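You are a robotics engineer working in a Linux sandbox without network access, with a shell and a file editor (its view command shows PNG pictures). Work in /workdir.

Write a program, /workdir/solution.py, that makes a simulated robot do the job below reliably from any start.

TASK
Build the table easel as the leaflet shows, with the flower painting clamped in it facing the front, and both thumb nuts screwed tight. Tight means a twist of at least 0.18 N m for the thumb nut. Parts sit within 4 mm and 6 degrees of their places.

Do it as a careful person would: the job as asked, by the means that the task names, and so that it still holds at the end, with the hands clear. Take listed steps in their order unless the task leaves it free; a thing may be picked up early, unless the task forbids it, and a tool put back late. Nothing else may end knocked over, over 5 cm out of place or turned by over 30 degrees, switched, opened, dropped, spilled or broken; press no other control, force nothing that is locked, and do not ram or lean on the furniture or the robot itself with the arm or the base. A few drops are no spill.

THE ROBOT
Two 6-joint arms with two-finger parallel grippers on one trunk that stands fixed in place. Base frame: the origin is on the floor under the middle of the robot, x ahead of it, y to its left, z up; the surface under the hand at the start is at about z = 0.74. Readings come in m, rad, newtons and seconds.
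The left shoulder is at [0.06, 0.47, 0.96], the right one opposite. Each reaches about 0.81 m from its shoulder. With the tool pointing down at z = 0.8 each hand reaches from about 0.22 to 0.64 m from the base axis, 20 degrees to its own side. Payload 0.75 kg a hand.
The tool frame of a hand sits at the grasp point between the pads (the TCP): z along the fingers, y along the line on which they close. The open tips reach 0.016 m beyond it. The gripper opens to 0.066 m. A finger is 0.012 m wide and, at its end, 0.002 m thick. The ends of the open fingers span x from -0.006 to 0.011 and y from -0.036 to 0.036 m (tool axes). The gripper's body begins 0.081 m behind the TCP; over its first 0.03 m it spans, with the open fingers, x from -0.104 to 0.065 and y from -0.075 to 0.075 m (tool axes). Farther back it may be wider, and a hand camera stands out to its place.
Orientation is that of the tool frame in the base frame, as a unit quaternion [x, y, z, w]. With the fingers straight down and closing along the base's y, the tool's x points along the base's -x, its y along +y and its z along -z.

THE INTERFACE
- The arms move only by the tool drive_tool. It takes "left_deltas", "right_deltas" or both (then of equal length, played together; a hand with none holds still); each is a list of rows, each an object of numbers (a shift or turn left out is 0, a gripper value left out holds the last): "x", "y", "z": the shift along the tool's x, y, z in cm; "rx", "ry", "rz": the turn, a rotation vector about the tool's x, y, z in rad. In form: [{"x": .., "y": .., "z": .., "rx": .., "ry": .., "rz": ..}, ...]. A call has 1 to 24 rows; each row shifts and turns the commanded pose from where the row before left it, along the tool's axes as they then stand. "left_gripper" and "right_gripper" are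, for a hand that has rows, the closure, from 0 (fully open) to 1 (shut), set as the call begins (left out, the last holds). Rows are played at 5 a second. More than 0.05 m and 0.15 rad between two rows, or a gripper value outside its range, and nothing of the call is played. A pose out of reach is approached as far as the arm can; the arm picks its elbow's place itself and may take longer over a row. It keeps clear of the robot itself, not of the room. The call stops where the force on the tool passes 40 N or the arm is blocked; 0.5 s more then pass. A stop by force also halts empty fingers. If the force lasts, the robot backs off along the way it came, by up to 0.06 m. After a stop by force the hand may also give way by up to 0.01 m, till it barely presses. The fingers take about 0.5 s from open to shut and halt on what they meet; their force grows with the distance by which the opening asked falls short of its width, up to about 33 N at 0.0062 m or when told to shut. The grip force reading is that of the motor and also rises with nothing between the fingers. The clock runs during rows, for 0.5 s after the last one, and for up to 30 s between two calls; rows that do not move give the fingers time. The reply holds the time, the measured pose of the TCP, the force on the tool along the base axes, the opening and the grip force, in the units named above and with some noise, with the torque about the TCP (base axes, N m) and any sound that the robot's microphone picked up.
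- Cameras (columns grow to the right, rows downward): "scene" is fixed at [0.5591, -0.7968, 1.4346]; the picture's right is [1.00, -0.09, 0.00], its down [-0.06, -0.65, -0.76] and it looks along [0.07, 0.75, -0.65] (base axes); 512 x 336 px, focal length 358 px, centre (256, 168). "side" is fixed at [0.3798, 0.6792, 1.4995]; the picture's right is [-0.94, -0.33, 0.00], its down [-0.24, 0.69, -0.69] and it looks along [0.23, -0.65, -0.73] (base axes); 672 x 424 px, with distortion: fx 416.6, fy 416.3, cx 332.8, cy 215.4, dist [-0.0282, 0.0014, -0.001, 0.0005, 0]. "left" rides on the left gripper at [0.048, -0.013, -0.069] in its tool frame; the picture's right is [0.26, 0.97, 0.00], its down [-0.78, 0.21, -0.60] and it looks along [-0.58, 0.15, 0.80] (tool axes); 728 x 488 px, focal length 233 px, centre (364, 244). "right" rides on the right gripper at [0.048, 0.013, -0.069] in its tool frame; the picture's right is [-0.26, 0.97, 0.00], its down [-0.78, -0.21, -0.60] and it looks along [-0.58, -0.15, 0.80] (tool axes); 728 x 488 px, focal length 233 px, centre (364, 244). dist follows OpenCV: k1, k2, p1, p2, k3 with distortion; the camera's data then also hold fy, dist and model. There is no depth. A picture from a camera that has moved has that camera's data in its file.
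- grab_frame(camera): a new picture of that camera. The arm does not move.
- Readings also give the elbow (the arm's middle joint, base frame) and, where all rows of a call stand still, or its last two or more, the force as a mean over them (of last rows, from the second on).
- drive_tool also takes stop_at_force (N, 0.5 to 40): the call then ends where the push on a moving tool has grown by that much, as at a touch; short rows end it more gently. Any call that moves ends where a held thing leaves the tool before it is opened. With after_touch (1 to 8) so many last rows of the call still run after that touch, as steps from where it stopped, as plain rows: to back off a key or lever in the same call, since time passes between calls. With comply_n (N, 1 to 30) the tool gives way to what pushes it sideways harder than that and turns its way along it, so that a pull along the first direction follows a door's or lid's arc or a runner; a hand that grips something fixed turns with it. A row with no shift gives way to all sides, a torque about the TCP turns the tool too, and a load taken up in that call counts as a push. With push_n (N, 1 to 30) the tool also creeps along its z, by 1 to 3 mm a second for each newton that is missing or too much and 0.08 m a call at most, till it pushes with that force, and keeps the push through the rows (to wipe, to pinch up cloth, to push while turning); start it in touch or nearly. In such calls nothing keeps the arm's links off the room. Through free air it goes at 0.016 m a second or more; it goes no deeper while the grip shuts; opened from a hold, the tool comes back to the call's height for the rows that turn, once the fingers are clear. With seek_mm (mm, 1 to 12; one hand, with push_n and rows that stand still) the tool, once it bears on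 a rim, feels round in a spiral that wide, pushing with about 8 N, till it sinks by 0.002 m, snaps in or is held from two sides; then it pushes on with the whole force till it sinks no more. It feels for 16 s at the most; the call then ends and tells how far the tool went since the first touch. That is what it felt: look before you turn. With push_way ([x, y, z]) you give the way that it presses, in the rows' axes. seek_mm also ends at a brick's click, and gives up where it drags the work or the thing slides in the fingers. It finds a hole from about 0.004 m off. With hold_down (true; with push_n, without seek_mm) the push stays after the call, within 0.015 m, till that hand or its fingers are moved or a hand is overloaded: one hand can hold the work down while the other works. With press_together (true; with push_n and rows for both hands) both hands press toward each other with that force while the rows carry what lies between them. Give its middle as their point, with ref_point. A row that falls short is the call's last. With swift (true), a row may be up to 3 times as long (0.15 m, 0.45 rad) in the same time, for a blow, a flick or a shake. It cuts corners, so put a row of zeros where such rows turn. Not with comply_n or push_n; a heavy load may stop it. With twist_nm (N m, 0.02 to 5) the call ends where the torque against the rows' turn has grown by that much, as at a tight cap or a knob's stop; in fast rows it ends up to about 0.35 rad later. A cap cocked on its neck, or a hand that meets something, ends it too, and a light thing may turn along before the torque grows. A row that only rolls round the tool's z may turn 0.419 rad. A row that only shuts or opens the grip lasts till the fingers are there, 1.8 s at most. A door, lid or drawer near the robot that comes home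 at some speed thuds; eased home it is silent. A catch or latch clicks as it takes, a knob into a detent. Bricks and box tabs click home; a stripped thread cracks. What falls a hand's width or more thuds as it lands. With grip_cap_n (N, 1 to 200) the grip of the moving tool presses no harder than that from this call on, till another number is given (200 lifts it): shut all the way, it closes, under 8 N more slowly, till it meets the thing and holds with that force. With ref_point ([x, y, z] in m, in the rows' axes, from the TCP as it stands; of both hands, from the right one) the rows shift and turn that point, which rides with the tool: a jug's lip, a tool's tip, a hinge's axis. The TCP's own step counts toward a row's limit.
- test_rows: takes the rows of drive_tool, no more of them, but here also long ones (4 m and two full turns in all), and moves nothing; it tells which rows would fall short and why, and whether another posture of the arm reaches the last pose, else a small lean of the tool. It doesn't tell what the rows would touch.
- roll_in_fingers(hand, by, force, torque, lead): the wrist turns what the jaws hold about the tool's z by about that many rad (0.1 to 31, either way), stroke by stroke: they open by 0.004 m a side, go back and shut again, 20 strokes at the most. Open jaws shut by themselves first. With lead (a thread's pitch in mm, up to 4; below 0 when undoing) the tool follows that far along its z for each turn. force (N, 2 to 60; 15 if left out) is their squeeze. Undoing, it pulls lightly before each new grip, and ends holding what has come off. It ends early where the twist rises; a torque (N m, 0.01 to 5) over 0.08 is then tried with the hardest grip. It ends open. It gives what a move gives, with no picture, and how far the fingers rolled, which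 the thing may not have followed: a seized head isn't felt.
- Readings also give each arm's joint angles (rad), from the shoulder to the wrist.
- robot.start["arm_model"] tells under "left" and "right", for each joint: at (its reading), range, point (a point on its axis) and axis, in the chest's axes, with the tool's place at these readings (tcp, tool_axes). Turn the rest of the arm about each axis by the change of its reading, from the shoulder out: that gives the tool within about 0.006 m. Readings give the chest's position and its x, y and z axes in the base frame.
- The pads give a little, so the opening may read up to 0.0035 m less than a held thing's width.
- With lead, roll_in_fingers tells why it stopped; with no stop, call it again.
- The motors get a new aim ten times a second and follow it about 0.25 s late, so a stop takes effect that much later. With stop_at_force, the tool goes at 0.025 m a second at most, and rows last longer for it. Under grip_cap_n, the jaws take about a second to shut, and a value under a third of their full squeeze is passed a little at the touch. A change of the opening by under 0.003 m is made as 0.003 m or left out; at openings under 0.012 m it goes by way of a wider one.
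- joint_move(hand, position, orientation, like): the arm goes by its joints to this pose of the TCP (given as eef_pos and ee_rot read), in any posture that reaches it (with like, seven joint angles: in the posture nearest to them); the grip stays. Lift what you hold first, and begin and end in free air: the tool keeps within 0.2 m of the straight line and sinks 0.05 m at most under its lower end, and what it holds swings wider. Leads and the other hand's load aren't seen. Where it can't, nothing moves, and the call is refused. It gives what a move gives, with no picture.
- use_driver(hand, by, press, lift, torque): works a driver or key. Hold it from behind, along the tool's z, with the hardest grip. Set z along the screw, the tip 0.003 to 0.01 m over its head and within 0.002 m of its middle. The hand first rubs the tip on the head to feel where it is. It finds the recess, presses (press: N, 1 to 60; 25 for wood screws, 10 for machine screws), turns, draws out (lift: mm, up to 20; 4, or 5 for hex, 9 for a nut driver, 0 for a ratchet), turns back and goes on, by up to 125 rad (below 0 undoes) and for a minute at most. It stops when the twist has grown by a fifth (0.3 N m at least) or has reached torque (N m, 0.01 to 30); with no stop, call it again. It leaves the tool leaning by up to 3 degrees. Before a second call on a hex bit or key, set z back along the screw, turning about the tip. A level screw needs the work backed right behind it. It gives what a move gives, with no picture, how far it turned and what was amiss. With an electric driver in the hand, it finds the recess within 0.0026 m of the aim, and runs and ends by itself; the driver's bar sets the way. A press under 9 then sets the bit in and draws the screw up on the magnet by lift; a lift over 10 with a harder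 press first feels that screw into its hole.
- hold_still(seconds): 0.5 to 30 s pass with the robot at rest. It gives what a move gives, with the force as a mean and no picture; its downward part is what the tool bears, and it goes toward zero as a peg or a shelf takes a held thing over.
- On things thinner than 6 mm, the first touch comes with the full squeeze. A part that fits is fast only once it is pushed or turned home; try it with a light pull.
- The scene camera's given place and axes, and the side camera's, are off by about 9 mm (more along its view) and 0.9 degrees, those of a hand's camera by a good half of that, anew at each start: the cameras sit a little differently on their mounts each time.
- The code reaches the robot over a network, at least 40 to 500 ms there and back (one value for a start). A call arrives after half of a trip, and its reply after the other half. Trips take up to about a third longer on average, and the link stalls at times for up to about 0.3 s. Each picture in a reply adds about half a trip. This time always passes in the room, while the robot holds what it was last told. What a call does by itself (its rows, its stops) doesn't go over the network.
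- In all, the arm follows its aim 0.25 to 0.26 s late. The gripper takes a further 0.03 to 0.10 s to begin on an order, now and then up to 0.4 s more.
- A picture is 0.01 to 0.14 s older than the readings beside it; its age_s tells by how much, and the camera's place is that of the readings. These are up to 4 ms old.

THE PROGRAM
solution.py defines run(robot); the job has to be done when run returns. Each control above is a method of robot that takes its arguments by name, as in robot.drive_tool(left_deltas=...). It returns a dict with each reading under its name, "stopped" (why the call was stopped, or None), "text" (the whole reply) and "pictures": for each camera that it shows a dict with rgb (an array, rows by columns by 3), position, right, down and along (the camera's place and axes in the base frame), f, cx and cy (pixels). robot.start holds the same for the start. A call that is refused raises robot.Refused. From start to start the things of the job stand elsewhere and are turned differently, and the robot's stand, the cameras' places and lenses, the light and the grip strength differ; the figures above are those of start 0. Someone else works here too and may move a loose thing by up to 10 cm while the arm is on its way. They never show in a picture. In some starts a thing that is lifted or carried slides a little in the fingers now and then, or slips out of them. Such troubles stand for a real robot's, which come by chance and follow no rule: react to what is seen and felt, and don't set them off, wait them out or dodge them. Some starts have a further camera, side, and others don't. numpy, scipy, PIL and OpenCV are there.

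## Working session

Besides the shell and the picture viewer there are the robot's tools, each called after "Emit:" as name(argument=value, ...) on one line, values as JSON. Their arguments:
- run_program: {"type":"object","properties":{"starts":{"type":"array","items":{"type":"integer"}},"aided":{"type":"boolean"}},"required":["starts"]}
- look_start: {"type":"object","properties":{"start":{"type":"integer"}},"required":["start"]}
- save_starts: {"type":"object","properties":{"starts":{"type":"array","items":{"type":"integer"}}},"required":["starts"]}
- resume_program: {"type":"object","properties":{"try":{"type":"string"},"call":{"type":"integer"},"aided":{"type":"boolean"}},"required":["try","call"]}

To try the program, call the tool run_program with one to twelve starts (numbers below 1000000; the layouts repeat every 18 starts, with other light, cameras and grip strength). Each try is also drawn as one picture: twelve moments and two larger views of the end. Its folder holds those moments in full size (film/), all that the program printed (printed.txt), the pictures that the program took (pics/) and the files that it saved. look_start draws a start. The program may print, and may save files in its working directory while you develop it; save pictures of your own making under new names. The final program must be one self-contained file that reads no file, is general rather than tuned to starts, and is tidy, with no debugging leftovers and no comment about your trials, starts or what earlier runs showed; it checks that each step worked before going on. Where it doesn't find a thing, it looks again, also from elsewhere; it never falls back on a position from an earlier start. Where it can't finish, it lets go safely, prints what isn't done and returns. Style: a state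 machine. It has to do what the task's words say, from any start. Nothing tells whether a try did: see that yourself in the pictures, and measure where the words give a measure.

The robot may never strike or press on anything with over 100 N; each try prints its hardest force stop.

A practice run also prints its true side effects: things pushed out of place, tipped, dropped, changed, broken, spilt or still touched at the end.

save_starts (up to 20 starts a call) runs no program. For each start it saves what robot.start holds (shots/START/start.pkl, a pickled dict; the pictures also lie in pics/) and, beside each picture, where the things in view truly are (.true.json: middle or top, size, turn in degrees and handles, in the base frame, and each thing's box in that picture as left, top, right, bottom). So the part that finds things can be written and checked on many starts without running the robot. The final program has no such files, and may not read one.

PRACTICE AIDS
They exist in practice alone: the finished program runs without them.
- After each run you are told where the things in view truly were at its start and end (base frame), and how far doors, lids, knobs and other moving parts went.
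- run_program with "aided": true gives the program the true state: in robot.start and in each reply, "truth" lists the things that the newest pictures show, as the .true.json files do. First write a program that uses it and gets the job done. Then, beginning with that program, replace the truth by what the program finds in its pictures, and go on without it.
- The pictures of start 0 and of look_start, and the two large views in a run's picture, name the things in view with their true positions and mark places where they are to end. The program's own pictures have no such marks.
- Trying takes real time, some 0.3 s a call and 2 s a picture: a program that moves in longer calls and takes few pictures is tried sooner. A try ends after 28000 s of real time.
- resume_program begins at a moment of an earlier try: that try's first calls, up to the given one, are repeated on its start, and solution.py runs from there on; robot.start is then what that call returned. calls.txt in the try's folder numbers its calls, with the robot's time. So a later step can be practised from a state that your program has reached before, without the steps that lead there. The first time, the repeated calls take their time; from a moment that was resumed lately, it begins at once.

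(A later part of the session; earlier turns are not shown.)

View /workdir/v/a.png

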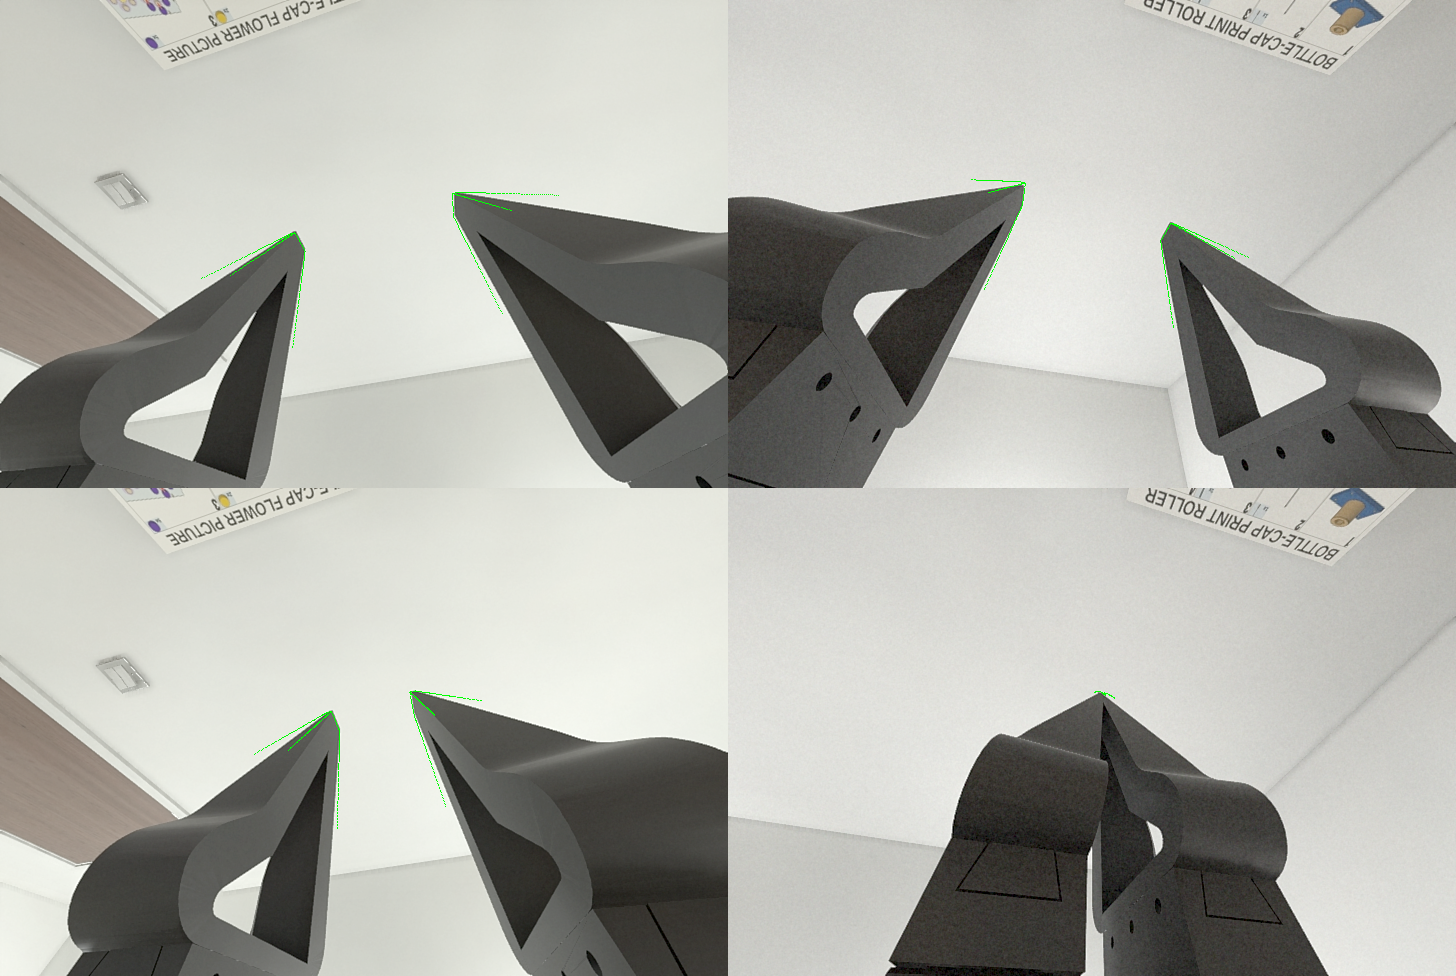

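```bash
cd /workdir; ls -la . src dev runs v | head -150
```

```text
.:
total 44
drwxr-xr-x  9 agent agent 4096 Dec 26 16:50 .
drwxr-xr-x 22 root  root  4096 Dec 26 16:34 ..
drwxr-xr-x  2 agent agent 4096 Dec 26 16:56 dev
drwxr-xr-x  2 agent agent 4096 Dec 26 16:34 pics
drwxr-xr-x 10 agent agent 4096 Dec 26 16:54 runs
drwxr-xr-x 20 agent agent 4096 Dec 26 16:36 shots
-rw-r--r--  1 agent agent 3310 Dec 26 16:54 solution.py
drwxr-xr-x  2 agent agent 4096 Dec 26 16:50 src
drwxr-xr-x  3 agent agent 4096 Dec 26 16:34 start0
drwxr-xr-x  2 agent agent 4096 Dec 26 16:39 v

dev:
total 476
drwxr-xr-x 2 agent agent   4096 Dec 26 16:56 .
drwxr-xr-x 9 agent agent   4096 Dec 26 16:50 ..
-rw-r--r-- 1 agent agent   2992 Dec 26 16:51 ba.py
-rw-r--r-- 1 agent agent 423909 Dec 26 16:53 ba1.pkl
-rw-r--r-- 1 agent agent   2026 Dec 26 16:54 base0.py
-rw-r--r-- 1 agent agent   1027 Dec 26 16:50 draw.py
-rw-r--r-- 1 agent agent   1284 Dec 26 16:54 e1.py
-rw-r--r-- 1 agent agent   1252 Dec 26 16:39 kin.py
-rw-r--r-- 1 agent agent   1597 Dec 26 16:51 models.py
-rw-r--r-- 1 agent agent    825 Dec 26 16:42 sheet.py
-rw-r--r-- 1 agent agent    457 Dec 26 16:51 t1.py
-rw-r--r-- 1 agent agent   3281 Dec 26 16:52 t2.py
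-rw-r--r-- 1 agent agent   1989 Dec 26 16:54 t3.py
-rw-r--r-- 1 agent agent   1716 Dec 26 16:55 t4.py
-rw-r--r-- 1 agent agent   1392 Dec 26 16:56 t5.py
-rw-r--r-- 1 agent agent    326 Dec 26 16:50 tools.py

runs:
total 40
drwxr-xr-x 10 agent agent 4096 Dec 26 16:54 .
drwxr-xr-x  9 agent agent 4096 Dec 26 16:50 ..
drwxr-xr-x  4 agent agent 4096 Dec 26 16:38 002_start7
drwxr-xr-x  3 agent agent 4096 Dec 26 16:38 003_start7
drwxr-xr-x  4 agent agent 4096 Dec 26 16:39 004_start7
drwxr-xr-x  4 agent agent 4096 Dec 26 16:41 005_start7
drwxr-xr-x  4 agent agent 4096 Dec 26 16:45 006_start7
drwxr-xr-x  4 agent agent 4096 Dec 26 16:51 007_start25
drwxr-xr-x  4 agent agent 4096 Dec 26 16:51 007_start7
drwxr-xr-x  4 agent agent 4096 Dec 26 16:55 008_start25

src:
total 28
drwxr-xr-x 2 agent agent 4096 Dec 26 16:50 .
drwxr-xr-x 9 agent agent 4096 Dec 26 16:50 ..
-rw-r--r-- 1 agent agent 1397 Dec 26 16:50 a_geom.py
-rw-r--r-- 1 agent agent 4332 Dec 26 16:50 b_shapes.py
-rw-r--r-- 1 agent agent 6445 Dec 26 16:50 d_vision.py

v:
total 5216
drwxr-xr-x 2 agent agent    4096 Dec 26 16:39 .
drwxr-xr-x 9 agent agent    4096 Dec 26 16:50 ..
-rw-r--r-- 1 agent agent 1799991 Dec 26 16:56 a.png
-rw-r--r-- 1 agent agent 2923836 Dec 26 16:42 b.png
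-rw-r--r-- 1 agent agent  603015 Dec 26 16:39 c.png
```

```bash
cd /workdir; cat src/a_geom.py src/b_shapes.py src/d_vision.py
```

```text
import cv2
import numpy as np
from scipy.spatial import ConvexHull
from scipy.spatial.transform import Rotation

MM = 1e-3
DEG = np.pi / 180
X, Y, Z = np.eye(3)


# ---------------------------------------------------------------- geometry

def unit(v):
    v = np.asarray(v, float)
    return v / np.maximum(np.linalg.norm(v, axis=-1, keepdims=True), 1e-12)


def norm(v):
    return float(np.linalg.norm(v))


def rot(w):
    return cv2.Rodrigues(np.asarray(w, float))[0]


def rotvec(R):
    return Rotation.from_matrix(R).as_rotvec()


def pose(p=(0, 0, 0), R=np.eye(3)):
    T = np.eye(4)
    T[:3, :3], T[:3, 3] = R, p
    return T


def turn(axis, angle):
    return pose(R=rot(np.asarray(axis, float) * angle))


def inv(T):
    return pose(-T[:3, :3].T @ T[:3, 3], T[:3, :3].T)


def apply(T, points):
    return np.asarray(points, float) @ T[:3, :3].T + T[:3, 3]


def shifted(T, d):
    """T moved by d, given in the outer frame."""
    return pose(T[:3, 3] + d, T[:3, :3])


def nudged(T, d):
    """T moved by d[:3] and turned about its own origin by d[3:], in the outer frame."""
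    return pose(T[:3, 3] + d[:3], rot(d[3:]) @ T[:3, :3])


def gap(A, B):
    """The nudge that takes B to A."""
    return np.r_[A[:3, 3] - B[:3, 3], rotvec(A[:3, :3] @ B[:3, :3].T)]


def heading(v):
    return float(np.arctan2(v[1], v[0]))


def wrap(a):
    return (a + np.pi) % (2 * np.pi) - np.pi


# ---------------------------------------------------------------- solids

WOOD, BOARD, TABLE, BLACK, RED, STEEL, HOLE, WHITE, KNOB, UNKNOWN = range(10)
COLOURS = np.array([[215, 180, 125], [85, 68, 56], [120, 132, 140], [35, 35, 37], [185, 50, 58], [135, 135, 135],
                    [45, 33, 22], [215, 215, 212], [62, 65, 70], [140, 140, 140]], float)


class Solid:
    """A convex piece of one material, from its corners in mm."""

    def __init__(self, corners, material, lines=True):
        v = np.asarray(corners, float) * MM
        eq = ConvexHull(v).equations
        planes = eq[np.unique(np.round(eq, 5), axis=0, return_index=True)[1]]
        on = np.abs(v @ planes[:, :3].T + planes[:, 3]) < 1e-6
        self.corners, self.planes, self.material, self.edges = v, planes, material, []
        for a in range(len(v) if lines else 0):
            for b in range(a):
                both = np.flatnonzero(on[a] & on[b])
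                if len(both) == 2:
                    self.edges.append((v[a], v[b], planes[both[0], :3], planes[both[1], :3]))


def box(x, y, z, material=WOOD):
    return Solid([(a, b, c) for a in x for b in y for c in z], material)


def stack(levels, material=WOOD):
    """A bar along z from rows of (z, half x, half y)."""
    return Solid([(a * hx, b * hy, z) for z, hx, hy in levels for a in (-1, 1) for b in (-1, 1)], material)


def rod(levels, material, at=(0, 0), axis=2, sides=20):
    """A round piece from rows of (place along the axis, radius)."""
    a = np.arange(sides) * 2 * np.pi / sides
    rings = [np.c_[at[0] + r * np.cos(a), at[1] + r * np.sin(a), np.full(sides, h)] for h, r in levels]
    return Solid(np.roll(np.vstack(rings), axis + 1, axis=1), material)


class Shape:
    """A union of solids, with points along its edges."""

    def __init__(self, solids, step=1.0 * MM):
        self.solids = solids
        self.planes = np.vstack([s.planes for s in solids])
        sizes = [len(s.planes) for s in solids]
        self.first = np.cumsum([0] + sizes[:-1])
        self.owner = np.repeat(np.arange(len(solids)), sizes)
        self.material = np.array([s.material for s in solids])
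        self.corners = np.vstack([s.corners for s in solids])
        self.low, self.high = self.corners.min(0), self.corners.max(0)
        self.edges = np.array([e for s in solids for e in s.edges]).reshape(-1, 4, 3)
        counts = np.ceil(np.linalg.norm(self.edges[:, 1] - self.edges[:, 0], axis=1) / step).astype(int)
        self.edge = np.repeat(np.arange(len(counts)), counts)
        self.share = np.concatenate([(np.arange(n) + 0.5) / n for n in counts] + [[]])
        e = self.edges[self.edge]
        self.points = e[:, 0] + self.share[:, None] * (e[:, 1] - e[:, 0])
        self.steps = (e[:, 1] - e[:, 0]) / counts[self.edge, None]
        self.normals = e[:, 2:]
        self.smooth = np.sum(e[:, 2] * e[:, 3], axis=1) > 0.9

    def cast(self, origin, rays):
        """For each ray: how far it goes, and the normal and material that it meets."""
        far, normal, material = np.full(len(rays), np.inf), np.zeros((len(rays), 3)), np.zeros(len(rays), int)
        safe = np.where(np.abs(rays) < 1e-9, 1e-9, rays)
        a, b = (self.low - origin) / safe, (self.high - origin) / safe
        near = np.flatnonzero(np.maximum(np.minimum(a, b).max(1), 0) <= np.maximum(a, b).min(1))
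        if len(near):
            slope = rays[near] @ self.planes[:, :3].T
            slope[np.abs(slope) < 1e-9] = 1e-9
            t = -(self.planes[:, :3] @ origin + self.planes[:, 3]) / slope
            entering = np.where(slope < 0, t, -np.inf)
            enter = np.maximum.reduceat(entering, self.first, axis=1)
            leave = np.minimum.reduceat(np.where(slope > 0, t, np.inf), self.first, axis=1)
            enter[(enter > leave) | (enter < 0)] = np.inf
            solid = enter.argmin(1)
            face = np.where(self.owner == solid[:, None], entering, -np.inf).argmax(1)
            far[near], normal[near], material[near] = enter.min(1), self.planes[face, :3], self.material[solid]
        return far, normal, material

    def distance(self, points):
        """A lower bound of each point's distance, below 0 inside."""
        d = points @ self.planes[:, :3].T + self.planes[:, 3]
        return np.maximum.reduceat(d, self.first, axis=1).min(1)


# ---------------------------------------------------------------- pictures

TABLE_Z = 0.74
MIX = np.array([[1 / 3, 1 / 3, 1 / 3], [0.9, 0, -0.9], [0.6, -1.2, 0.6]])


class View:
    """A picture with its camera's pose T (x right, y down, z along)."""

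    def __init__(self, picture):
        self.rgb = picture['rgb']
        axes = np.column_stack([picture['right'], picture['down'], picture['along']])
        self.T = pose(picture['position'], Rotation.from_matrix(axes).as_matrix())
        self.f, self.centre = picture['f'], np.array([picture['cx'] - 0.5, picture['cy'] - 0.5])
        self.size = np.array(self.rgb.shape[1::-1])
        image = self.rgb.astype(np.float32)
        self.image = (image * (170 / max(np.percentile(image[::4, ::4].mean(2), 90), 20)) @ MIX.T).astype(np.float32)

    def project(self, points, T=None):
        c = apply(inv(self.T if T is None else T), points)
        return c[..., :2] / np.maximum(c[..., 2:], 1e-4) * self.f + self.centre, c[..., 2]

    def rays(self, pixels):
        return unit(np.c_[(pixels - self.centre) / self.f, np.ones(len(pixels))]) @ self.T[:3, :3].T

    def on_plane(self, pixels, z):
        rays = self.rays(np.atleast_2d(pixels))
        return self.T[:3, 3] + rays * ((z - self.T[2, 3]) / np.minimum(rays[:, 2], -1e-3))[:, None]

    def inside(self, pixels, margin=3):
        return np.all((pixels > margin) & (pixels < self.size - 1 - margin), axis=-1)


def sample(image, pixels):
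    p = pixels.astype(np.float32)
    return cv2.remap(image, p[..., 0], p[..., 1], cv2.INTER_LINEAR, borderMode=cv2.BORDER_REPLICATE)


def cast(bodies, origin, rays):
    """Cast rays at a list of (shape, pose) and the table: distance, expected colour, material, body number."""
    down = rays[:, 2] < -1e-3
    far = np.where(down, (TABLE_Z - 4 * MM - origin[2]) / np.where(down, rays[:, 2], -1), np.inf)
    material, up = np.where(far < 0.6, TABLE, UNKNOWN), np.ones(len(rays))
    which = np.full(len(rays), -1)
    for number, (shape, T) in enumerate(bodies):
        t, n, m = shape.cast(apply(inv(T), origin), rays @ T[:3, :3])
        hit = t < far
        far[hit], material[hit], up[hit], which[hit] = t[hit], m[hit], n[hit] @ T[2, :3], number
    shade = np.interp(up, [-1, 0, 1], [0.35, 0.62, 1.0])
    return far, (COLOURS[material] * shade[:, None]) @ MIX.T, material, which


class Outline:
    """Points on the edges of one body that should show in a view, with the change of colour across them."""

    def __init__(self, view, shape, T, bodies, spacing=4.0, most=400, clear=1.6):
        eye = view.T[:3, 3]
        world = apply(T, shape.points)
        pixel, depth = view.project(world)
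        along = view.project(apply(T, shape.points + shape.steps))[0] - pixel
        length = np.linalg.norm(along, axis=1)
        facing = np.einsum('nij,nj->ni', shape.normals, apply(inv(T), eye) - shape.points) > 0
        keep = (depth > 0.02) & view.inside(pixel) & np.where(shape.smooth, facing.sum(1) == 1, facing.any(1))
        run = np.cumsum(length * keep)
        spacing = max(spacing, run[-1] / (3 * most))
        i = np.flatnonzero(keep & (np.diff(np.floor(run / spacing), prepend=0) > 0))
        i = i[cast(bodies, eye, view.rays(pixel[i]))[0] > np.linalg.norm(world[i] - eye, axis=1) - 0.7 * MM]
        normal = unit(along[i]) @ np.array([[0, 1], [-1, 0]])
        beside = pixel[i] + np.array([-clear, -0.15, 0.15, clear])[:, None, None] * normal
        _, colour, material, _ = cast(bodies, eye, view.rays(beside.reshape(-1, 2)))
        colour, material = colour.reshape(4, -1, 3), material.reshape(4, -1)
        change = colour[2] - colour[1]
        stray = np.linalg.norm(colour[0] - colour[1], axis=1) + np.linalg.norm(colour[3] - colour[2], axis=1)
        size = np.linalg.norm(change, axis=1)
        good = (size > 22) & (stray < 0.7 * size)
        vague = np.isin(material[1:3], (TABLE, UNKNOWN, STEEL)).any(0) & np.isin(material[1:3], (WOOD, RED)).any(0)
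        change[vague, 0] *= 0.3
        good = np.flatnonzero(good)
        good = good[np.unique(np.linspace(0, len(good) - 1, min(most, len(good))).astype(int))]
        self.view, self.index, self.points = view, i[good], shape.points[i[good]]
        self.pixel, self.normal, self.change = pixel[i[good]], normal[good], change[good]
        self.spacing = spacing

    def __len__(self):
        return len(self.index)

    def match(self, T, reach):
        """Look up to reach pixels across each edge for it; sets target and found."""
        pixel = self.view.project(apply(T, self.points))[0]
        offsets = np.arange(-np.ceil(reach) - 2, np.ceil(reach) + 2.1, 0.5)
        along = self.normal @ np.array([[0, 1], [-1, 0]])
        line = pixel[:, None] + offsets[:, None] * self.normal[:, None]
        profile = sum(sample(self.view.image, line + k * along[:, None]) for k in (-1, 0, 1)) / 3
        slope = (profile[:, 4:] - profile[:, :-4] + profile[:, 3:-1] - profile[:, 1:-3]) / 1.5
        offsets = offsets[2:-2]
        size = np.linalg.norm(self.change, axis=1)
        response = np.einsum('nkc,nc->nk', slope, self.change / size[:, None])
        peak = (response[:, 1:-1] >= response[:, :-2]) & (response[:, 1:-1] > response[:, 2:])
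        fair = response[:, 1:-1] > 0.45 * np.linalg.norm(slope[:, 1:-1], axis=2)
        worth = np.minimum(response[:, 1:-1], 0.7 * size[:, None]) * np.exp(-0.7 * (offsets[1:-1] / reach) ** 2)
        worth = worth * (peak & fair)
        k, rows = worth.argmax(1) + 1, np.arange(len(pixel))
        a, b, c = (response[rows, k + d] for d in (-1, 0, 1))
        offset = offsets[k] + 0.25 * np.clip((a - c) / np.minimum(a - 2 * b + c, -1e-6), -1, 1)
        self.target = pixel + offset[:, None] * self.normal
        self.found = (worth.max(1) > 0) & (b > np.maximum(6, 0.1 * size))
        self.strength = np.clip(b / 25, 0.3, 1) * self.found

    def misfit(self, T, camera=None):
        """Distances from the targets in pixels, the points, and the distances' slopes by the points' places."""
        camera = self.view.T if camera is None else camera
        world = apply(T, self.points)
        c = apply(inv(camera), world)
        z = np.maximum(c[:, 2:], 1e-3)
        r = np.sum((c[:, :2] / z * self.view.f + self.view.centre - self.target) * self.normal, axis=1)
        g = np.c_[self.normal, -np.sum(self.normal * c[:, :2], axis=1) / z[:, 0]] * self.view.f / z
        return r, world, g @ camera[:3, :3].T
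```

```bash
cd /workdir; cat dev/base0.py dev/kin.py dev/tools.py dev/models.py dev/ba.py dev/draw.py dev/sheet.py
```

```text
import numpy as np, cv2, pickle, time, os
from scipy.spatial.transform import Rotation as Rot
np.set_printoptions(precision=4, suppress=True, linewidth=160)
DOWN = np.diag([-1., 1., -1.])
def rv(v): return Rot.from_rotvec(v).as_matrix()
def lg(R): return Rot.from_matrix(R).as_rotvec()
def Rx(a): return rv([np.radians(a),0,0])
def Ry(a): return rv([0,np.radians(a),0])
def Rz(a): return rv([0,0,np.radians(a)])
def unit(v): v=np.asarray(v,float); return v/np.linalg.norm(v)
class X:
    def __init__(s, robot):
        s.r=robot; s.last=robot.start; s.log=[]
        s.cmd={h:s.pose(h) for h in('left','right')}
    def pose(s,h): return np.array(s.last[h+'_eef_pos']), Rot.from_quat(s.last[h+'_ee_rot']).as_matrix()
    def rows(s,p0,R0,p1,R1,step=0.04,turn=0.13):
        w=lg(R0.T@R1); n=int(max(1,np.ceil(np.linalg.norm(p1-p0)/step),np.ceil(np.linalg.norm(w)/turn)))
        out=[];R=R0
        for i in range(n):
            d=R.T@(p1-p0)/n*100
            out.append(dict(x=d[0],y=d[1],z=d[2],rx=w[0]/n,ry=w[1]/n,rz=w[2]/n)); R=R@rv(w/n)
        return [{k:float(v) for k,v in r.items()} for r in out]
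    def move(s,h,p,R,grip=None,step=0.04,frm=None,show=False,**kw):
        p=np.array(p,float)
        p0,R0=frm or s.cmd[h]
        rows=s.rows(p0,R0,p,R,step)
        while rows:
            a={h+'_deltas':rows[:24]}; rows=rows[24:]
            if grip is not None: a[h+'_gripper']=grip
            s.last=s.r.drive_tool(**a,**kw)
            if s.last['stopped']: break
        s.cmd[h]=(p,R)
        q,Q=s.pose(h)
        if show: print(h,'t',s.last['time_s'],'to',p,'err',(q-p)*1000,np.degrees(lg(Q@R.T)),'F',s.last[h+'_wrist_force'],'op',s.last[h+'_opening'],s.last['stopped'],list(s.last.get('pictures',{})))
        if show: print(s.last['text'])
        return s.last
    def snap(s,cam,name):
        r=s.r.grab_frame(camera=cam)
        s.log.append((name,r)); 
        cv2.imwrite(name+'.png',r['pictures'][cam]['rgb'][:,:,::-1])
        return r
    def save(s): pickle.dump(s.log,open('log.pkl','wb'))
import numpy as np
from scipy.spatial.transform import Rotation as Rot
def rv(v): return Rot.from_rotvec(v).as_matrix()
def lg(R): return Rot.from_matrix(R).as_rotvec()
class Kin:
    def __init__(s, m, chest=(0,0,0.96)):
        k=[0,1,3,4,5,6]
        s.at=np.array(m['at'])[k]; s.rng=np.array(m['range'])[k]
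        s.pt=np.array(m['point'])[k]+chest; s.ax=np.array(m['axis'])[k]; s.ax/=np.linalg.norm(s.ax,axis=1)[:,None]
        s.p=np.array(m['tcp'])+chest; s.R=Rot.from_matrix(np.array(m['tool_axes']).T).as_matrix()
    def fk(s,q):
        R=np.eye(3);t=np.zeros(3);P=[];A=[]
        for i in range(6):
            P.append(R@s.pt[i]+t);A.append(R@s.ax[i])
            r=rv(s.ax[i]*(q[i]-s.at[i])); t=t+R@(s.pt[i]-r@s.pt[i]); R=R@r
        p=R@s.p+t;P=np.array(P);A=np.array(A)
        return p,R@s.R,np.vstack([np.cross(A,p-P).T,A.T]),P
    def ik(s,p,R,q=None,n=60):
        q=np.array(s.at if q is None else q,float)
        for _ in range(n):
            a,B,J,_=s.fk(q); e=np.r_[p-a,0.2*lg(R@B.T)]; J=J.copy();J[3:]*=0.2
            if np.linalg.norm(e)<1e-5:break
            d=np.linalg.solve(J.T@J+1e-5*np.eye(6),J.T@e); d*=min(1,0.3/np.abs(d).max())
            q=np.clip(q+d,s.rng[:,0],s.rng[:,1])
        return q,np.linalg.norm(e)
import sys,pickle,json,time
sys.path.insert(0,'/workdir/dev')
from sheet import sheet
import numpy as np
np.set_printoptions(precision=4,suppress=True,linewidth=170)
def load(*names):
    import inspect
    g=inspect.stack()[1].frame.f_globals
    for n in names: exec(compile(open(f'/workdir/src/{n}.py').read(),n,'exec'),g)
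P0=dict(plate=16,bx0=-12,bx1=32,ux=10,sy=60,shx=7.6,shy=11.6,
  ltx=19,lh=26,lfl=14,lfx=-22,lbx=-4,lhx=7.8,lhy=11.8,lx0=-32,lsy=60,
  cx0=-32,chx=7.8,chy=11.8,csy=60,cz=8,clip=-22,
  hr=3.5,hsy=60,
  uw=232,ut=10,utx=4,uty=7,ub=6,ubx=5.8,uby=9.6,usr=2.5,uh=48,uhr=3.2)
def slotted(x0,x1,half,z,hx,hy,sy,xc=0):
    s=[box((x0,xc-hx),(-half,half),z)] if x0<xc-hx-0.01 else []
    s+=[box((xc+hx,x1),(-half,half),z)]
    return s+[box((max(x0,xc-hx),xc+hx),y,z) for y in((-half,-sy-hy),(-sy+hy,sy-hy),(sy+hy,half))]
def make(name,P):
    globals().update(P)
    if name=='base': return Shape([box((-70,70),(-100,100),(0,plate))]+slotted(bx0,bx1,100,(plate,P.get('btop',51)),shx,shy,sy,ux))
    if name=='ledge': return Shape(slotted(lx0,ltx,105,(0,lfl),lhx,lhy,lsy)+slotted(lbx,ltx,105,(lfl,lh),lhx,lhy,lsy)+[box((lx0,lfx),(-105,105),(lfl,P.get('lfh',26)))])
    if name=='clamp': return Shape(slotted(cx0,P.get('cx1',19),83,(cz,18),chx,chy,csy)+slotted(P.get('cbx',-4),P.get('cx1',19),83,(0,cz),chx,chy,csy)+[box((cx0,clip),(-83,83),(0,cz))])
    if name=='rail': return Shape([box((-11,11),(-83,83),(0,14))]+[rod([(13.99,hr),(14.02,hr)],HOLE,(0,s*hsy)) for s in(-1,1)])
    if name=='painting': return Shape([box((-7.5,7.5),(-85,85),(0,120),WHITE)])
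    if name=='upright': return Shape([stack([(0,ubx,uby),(ub,7,11),(uw-ut,7,11),(uw,utx,uty)]),rod([(uw,usr),(253,usr),(255,usr*0.5)],STEEL),rod([(-7.02,uhr),(7.02,uhr)],HOLE,(0,uh),axis=0)])
    if name=='uboard': return Shape([box((-100,100),(-140,140),(0,8),BOARD)])
    if name=='rboard': return Shape([box((-122,122),(-115,115),(0,8),BOARD)])
from tools import *
load('a_geom','b_shapes','d_vision')
exec(open('/workdir/dev/draw.py').read());exec(open('/workdir/dev/models.py').read())
def truth_pose(t):
    c=np.array(t['centre']);n=t['name'];yaw=t['yaw']*DEG
    if n=='easel upright':
        R=rot(Z*(yaw+np.pi))@np.column_stack([-Z,X,-Y]); return 'upright',pose(c-R[:,2]*0.1275,R)
    k={'easel base':'base','easel ledge':'ledge','canvas clamp':'clamp','head rail':'rail','flower painting':'painting','upright board':'uboard','rail board':'rboard'}.get(n)
    if k is None: return None,None
    R=rot(Z*(yaw+np.pi/2));c[2]=t['foot_top_z'][0]
    if k in('ledge','clamp'): c=c+R[:,0]*0.0065
    return k,pose(c,R)
def finger_mask(views):
    med=np.median([v.image[:,:,0] for v in views],axis=0)
    m=(med<62).astype(np.uint8)
    m[:150]=0
    m=cv2.morphologyEx(m,cv2.MORPH_CLOSE,np.ones((25,25),np.uint8))
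    return cv2.dilate(m,np.ones((13,13),np.uint8))>0
def outlines(v,B,mask,**k):
    O=[]
    for j,(sh,T) in enumerate(B):
        o=Outline(v,sh,T,B,**k)
        if not len(o): continue
        ok=~mask[o.pixel[:,1].astype(int),o.pixel[:,0].astype(int)]
        for a in('index','points','pixel','normal','change'): setattr(o,a,getattr(o,a)[ok])
        o.j=j
        if len(o)>3: O.append(o)
    return O
def coarse(v,B,mask):
    O=outlines(v,B,mask,spacing=10,most=60)
    W=np.vstack([apply(B[o.j][1],o.points) for o in O]);n=np.vstack([o.normal for o in O]);ch=np.vstack([o.change for o in O])
    im=cv2.GaussianBlur(v.image,(0,0),2.5);gx=cv2.Sobel(im,cv2.CV_32F,1,0)/8;gy=cv2.Sobel(im,cv2.CV_32F,0,1)/8
    g=np.arange(-8,8.1,1.0)*DEG
    H=np.array(np.meshgrid(g,g,np.arange(-6,6.1,1.5)*DEG)).reshape(3,-1).T
    c=apply(inv(v.T),W);Rs=Rotation.from_rotvec(H).as_matrix()
    c=np.einsum('hji,nj->hni',Rs,c);px=c[...,:2]/c[...,2:]*v.f+v.centre
    s=np.einsum('hnc,nc->hn',sample(gx,px)*n[:,:1]+sample(gy,px)*n[:,1:],unit(ch))
    s=np.clip(s/6,-0.3,1).mean(1);k=s.argmax()
    v.T=v.T@pose(R=Rs[k]);return s[k]
def fitcam(v,B,mask,reaches=(10,8,6,4,3,2)):
    for reach in reaches:
        O=outlines(v,B,mask)
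        for o in O:o.match(B[o.j][1],reach)
        for it in range(4):
            A=[];r=[];w=[]
            for o in O:
                rr,W,g=o.misfit(B[o.j][1]);A.append(-np.c_[g,np.cross(W-v.T[:3,3],g)]);r.append(rr);w.append(o.strength/(1+(rr/(0.25*reach))**2))
            A=np.vstack(A);r=np.concatenate(r);w=np.concatenate(w)
            d=-np.linalg.solve(A.T@(A*w[:,None])+np.diag([1e5]*3+[1e3]*3),A.T@(r*w));v.T=nudged(v.T,d)
    return O,r,w
def getrun(run):
    L=pickle.load(open(f'/workdir/runs/{run}/log.pkl','rb'));V=[];things={}
    for n,r in L:
        for t in r.get('truth',[]):
            k,T=truth_pose(t)
            if k: things[(k,tuple(t['centre']))]=(k,T)
        if n=='start':continue
        for c,p in r['pictures'].items():
            v=View(p);v.name=n;v.cam=c;v.reading=r.get('reading');v.T0=v.T.copy();V.append(v)
    return V,list(things.values()),L[0][1]
def draw(view,bodies,scale=2,only=None,outlines=None,crop=None):
    im=cv2.resize(view.rgb[:,:,::-1],None,fx=scale,fy=scale,interpolation=cv2.INTER_CUBIC)
    def pt(p): return tuple(np.round(((p+0.5)*scale-0.5)*16).astype(int))
    for sh,T in (bodies if only is None else only):
        if not len(sh.points): continue
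        w=apply(T,sh.points);px,d=view.project(w);eye=view.T[:3,3]
        facing=np.einsum('nij,nj->ni',sh.normals,apply(inv(T),eye)-sh.points)>0
        k=np.flatnonzero((d>0.02)&view.inside(px,0)&np.where(sh.smooth,facing.sum(1)==1,facing.any(1)))
        k=k[cast(bodies,eye,view.rays(px[k]))[0]>np.linalg.norm(w[k]-eye,axis=1)-0.7e-3]
        for p in px[k]:
            a=np.round((p+0.5)*scale-0.5).astype(int); im[min(a[1],im.shape[0]-1),min(a[0],im.shape[1]-1)]=(0,255,0)
    for o in outlines or []:
        for p,f in zip(o.target,o.found): cv2.circle(im,pt(p),16,(255,0,255) if f else (0,0,255),-1,8,4)
    if crop: im=im[crop[1]*scale:crop[3]*scale,crop[0]*scale:crop[2]*scale]
    return im
import cv2,numpy as np,sys
def sheet(files,out,cols=2,crop=None,scale=1,flip=False):
    ims=[]
    for f in files:
        a=cv2.imread(f) if isinstance(f,str) else f
        if crop: a=a[crop[1]:crop[3],crop[0]:crop[2]]
        if flip: a=np.ascontiguousarray(a[::-1,::-1])
        if scale!=1: a=cv2.resize(a,None,fx=scale,fy=scale,interpolation=cv2.INTER_CUBIC if scale>1 else cv2.INTER_AREA)
        a=a.copy()
        if isinstance(f,str): cv2.putText(a,f.split('/')[-1][:-4],(4,14),0,0.5,(0,255,255),1)
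        ims.append(a)
    h=max(a.shape[0] for a in ims);w=max(a.shape[1] for a in ims)
    ims=[cv2.copyMakeBorder(a,0,h-a.shape[0],0,w-a.shape[1],0) for a in ims]
    while len(ims)%cols: ims.append(np.zeros_like(ims[0]))
    cv2.imwrite(out,np.vstack([np.hstack(ims[i:i+cols]) for i in range(0,len(ims),cols)]))
```

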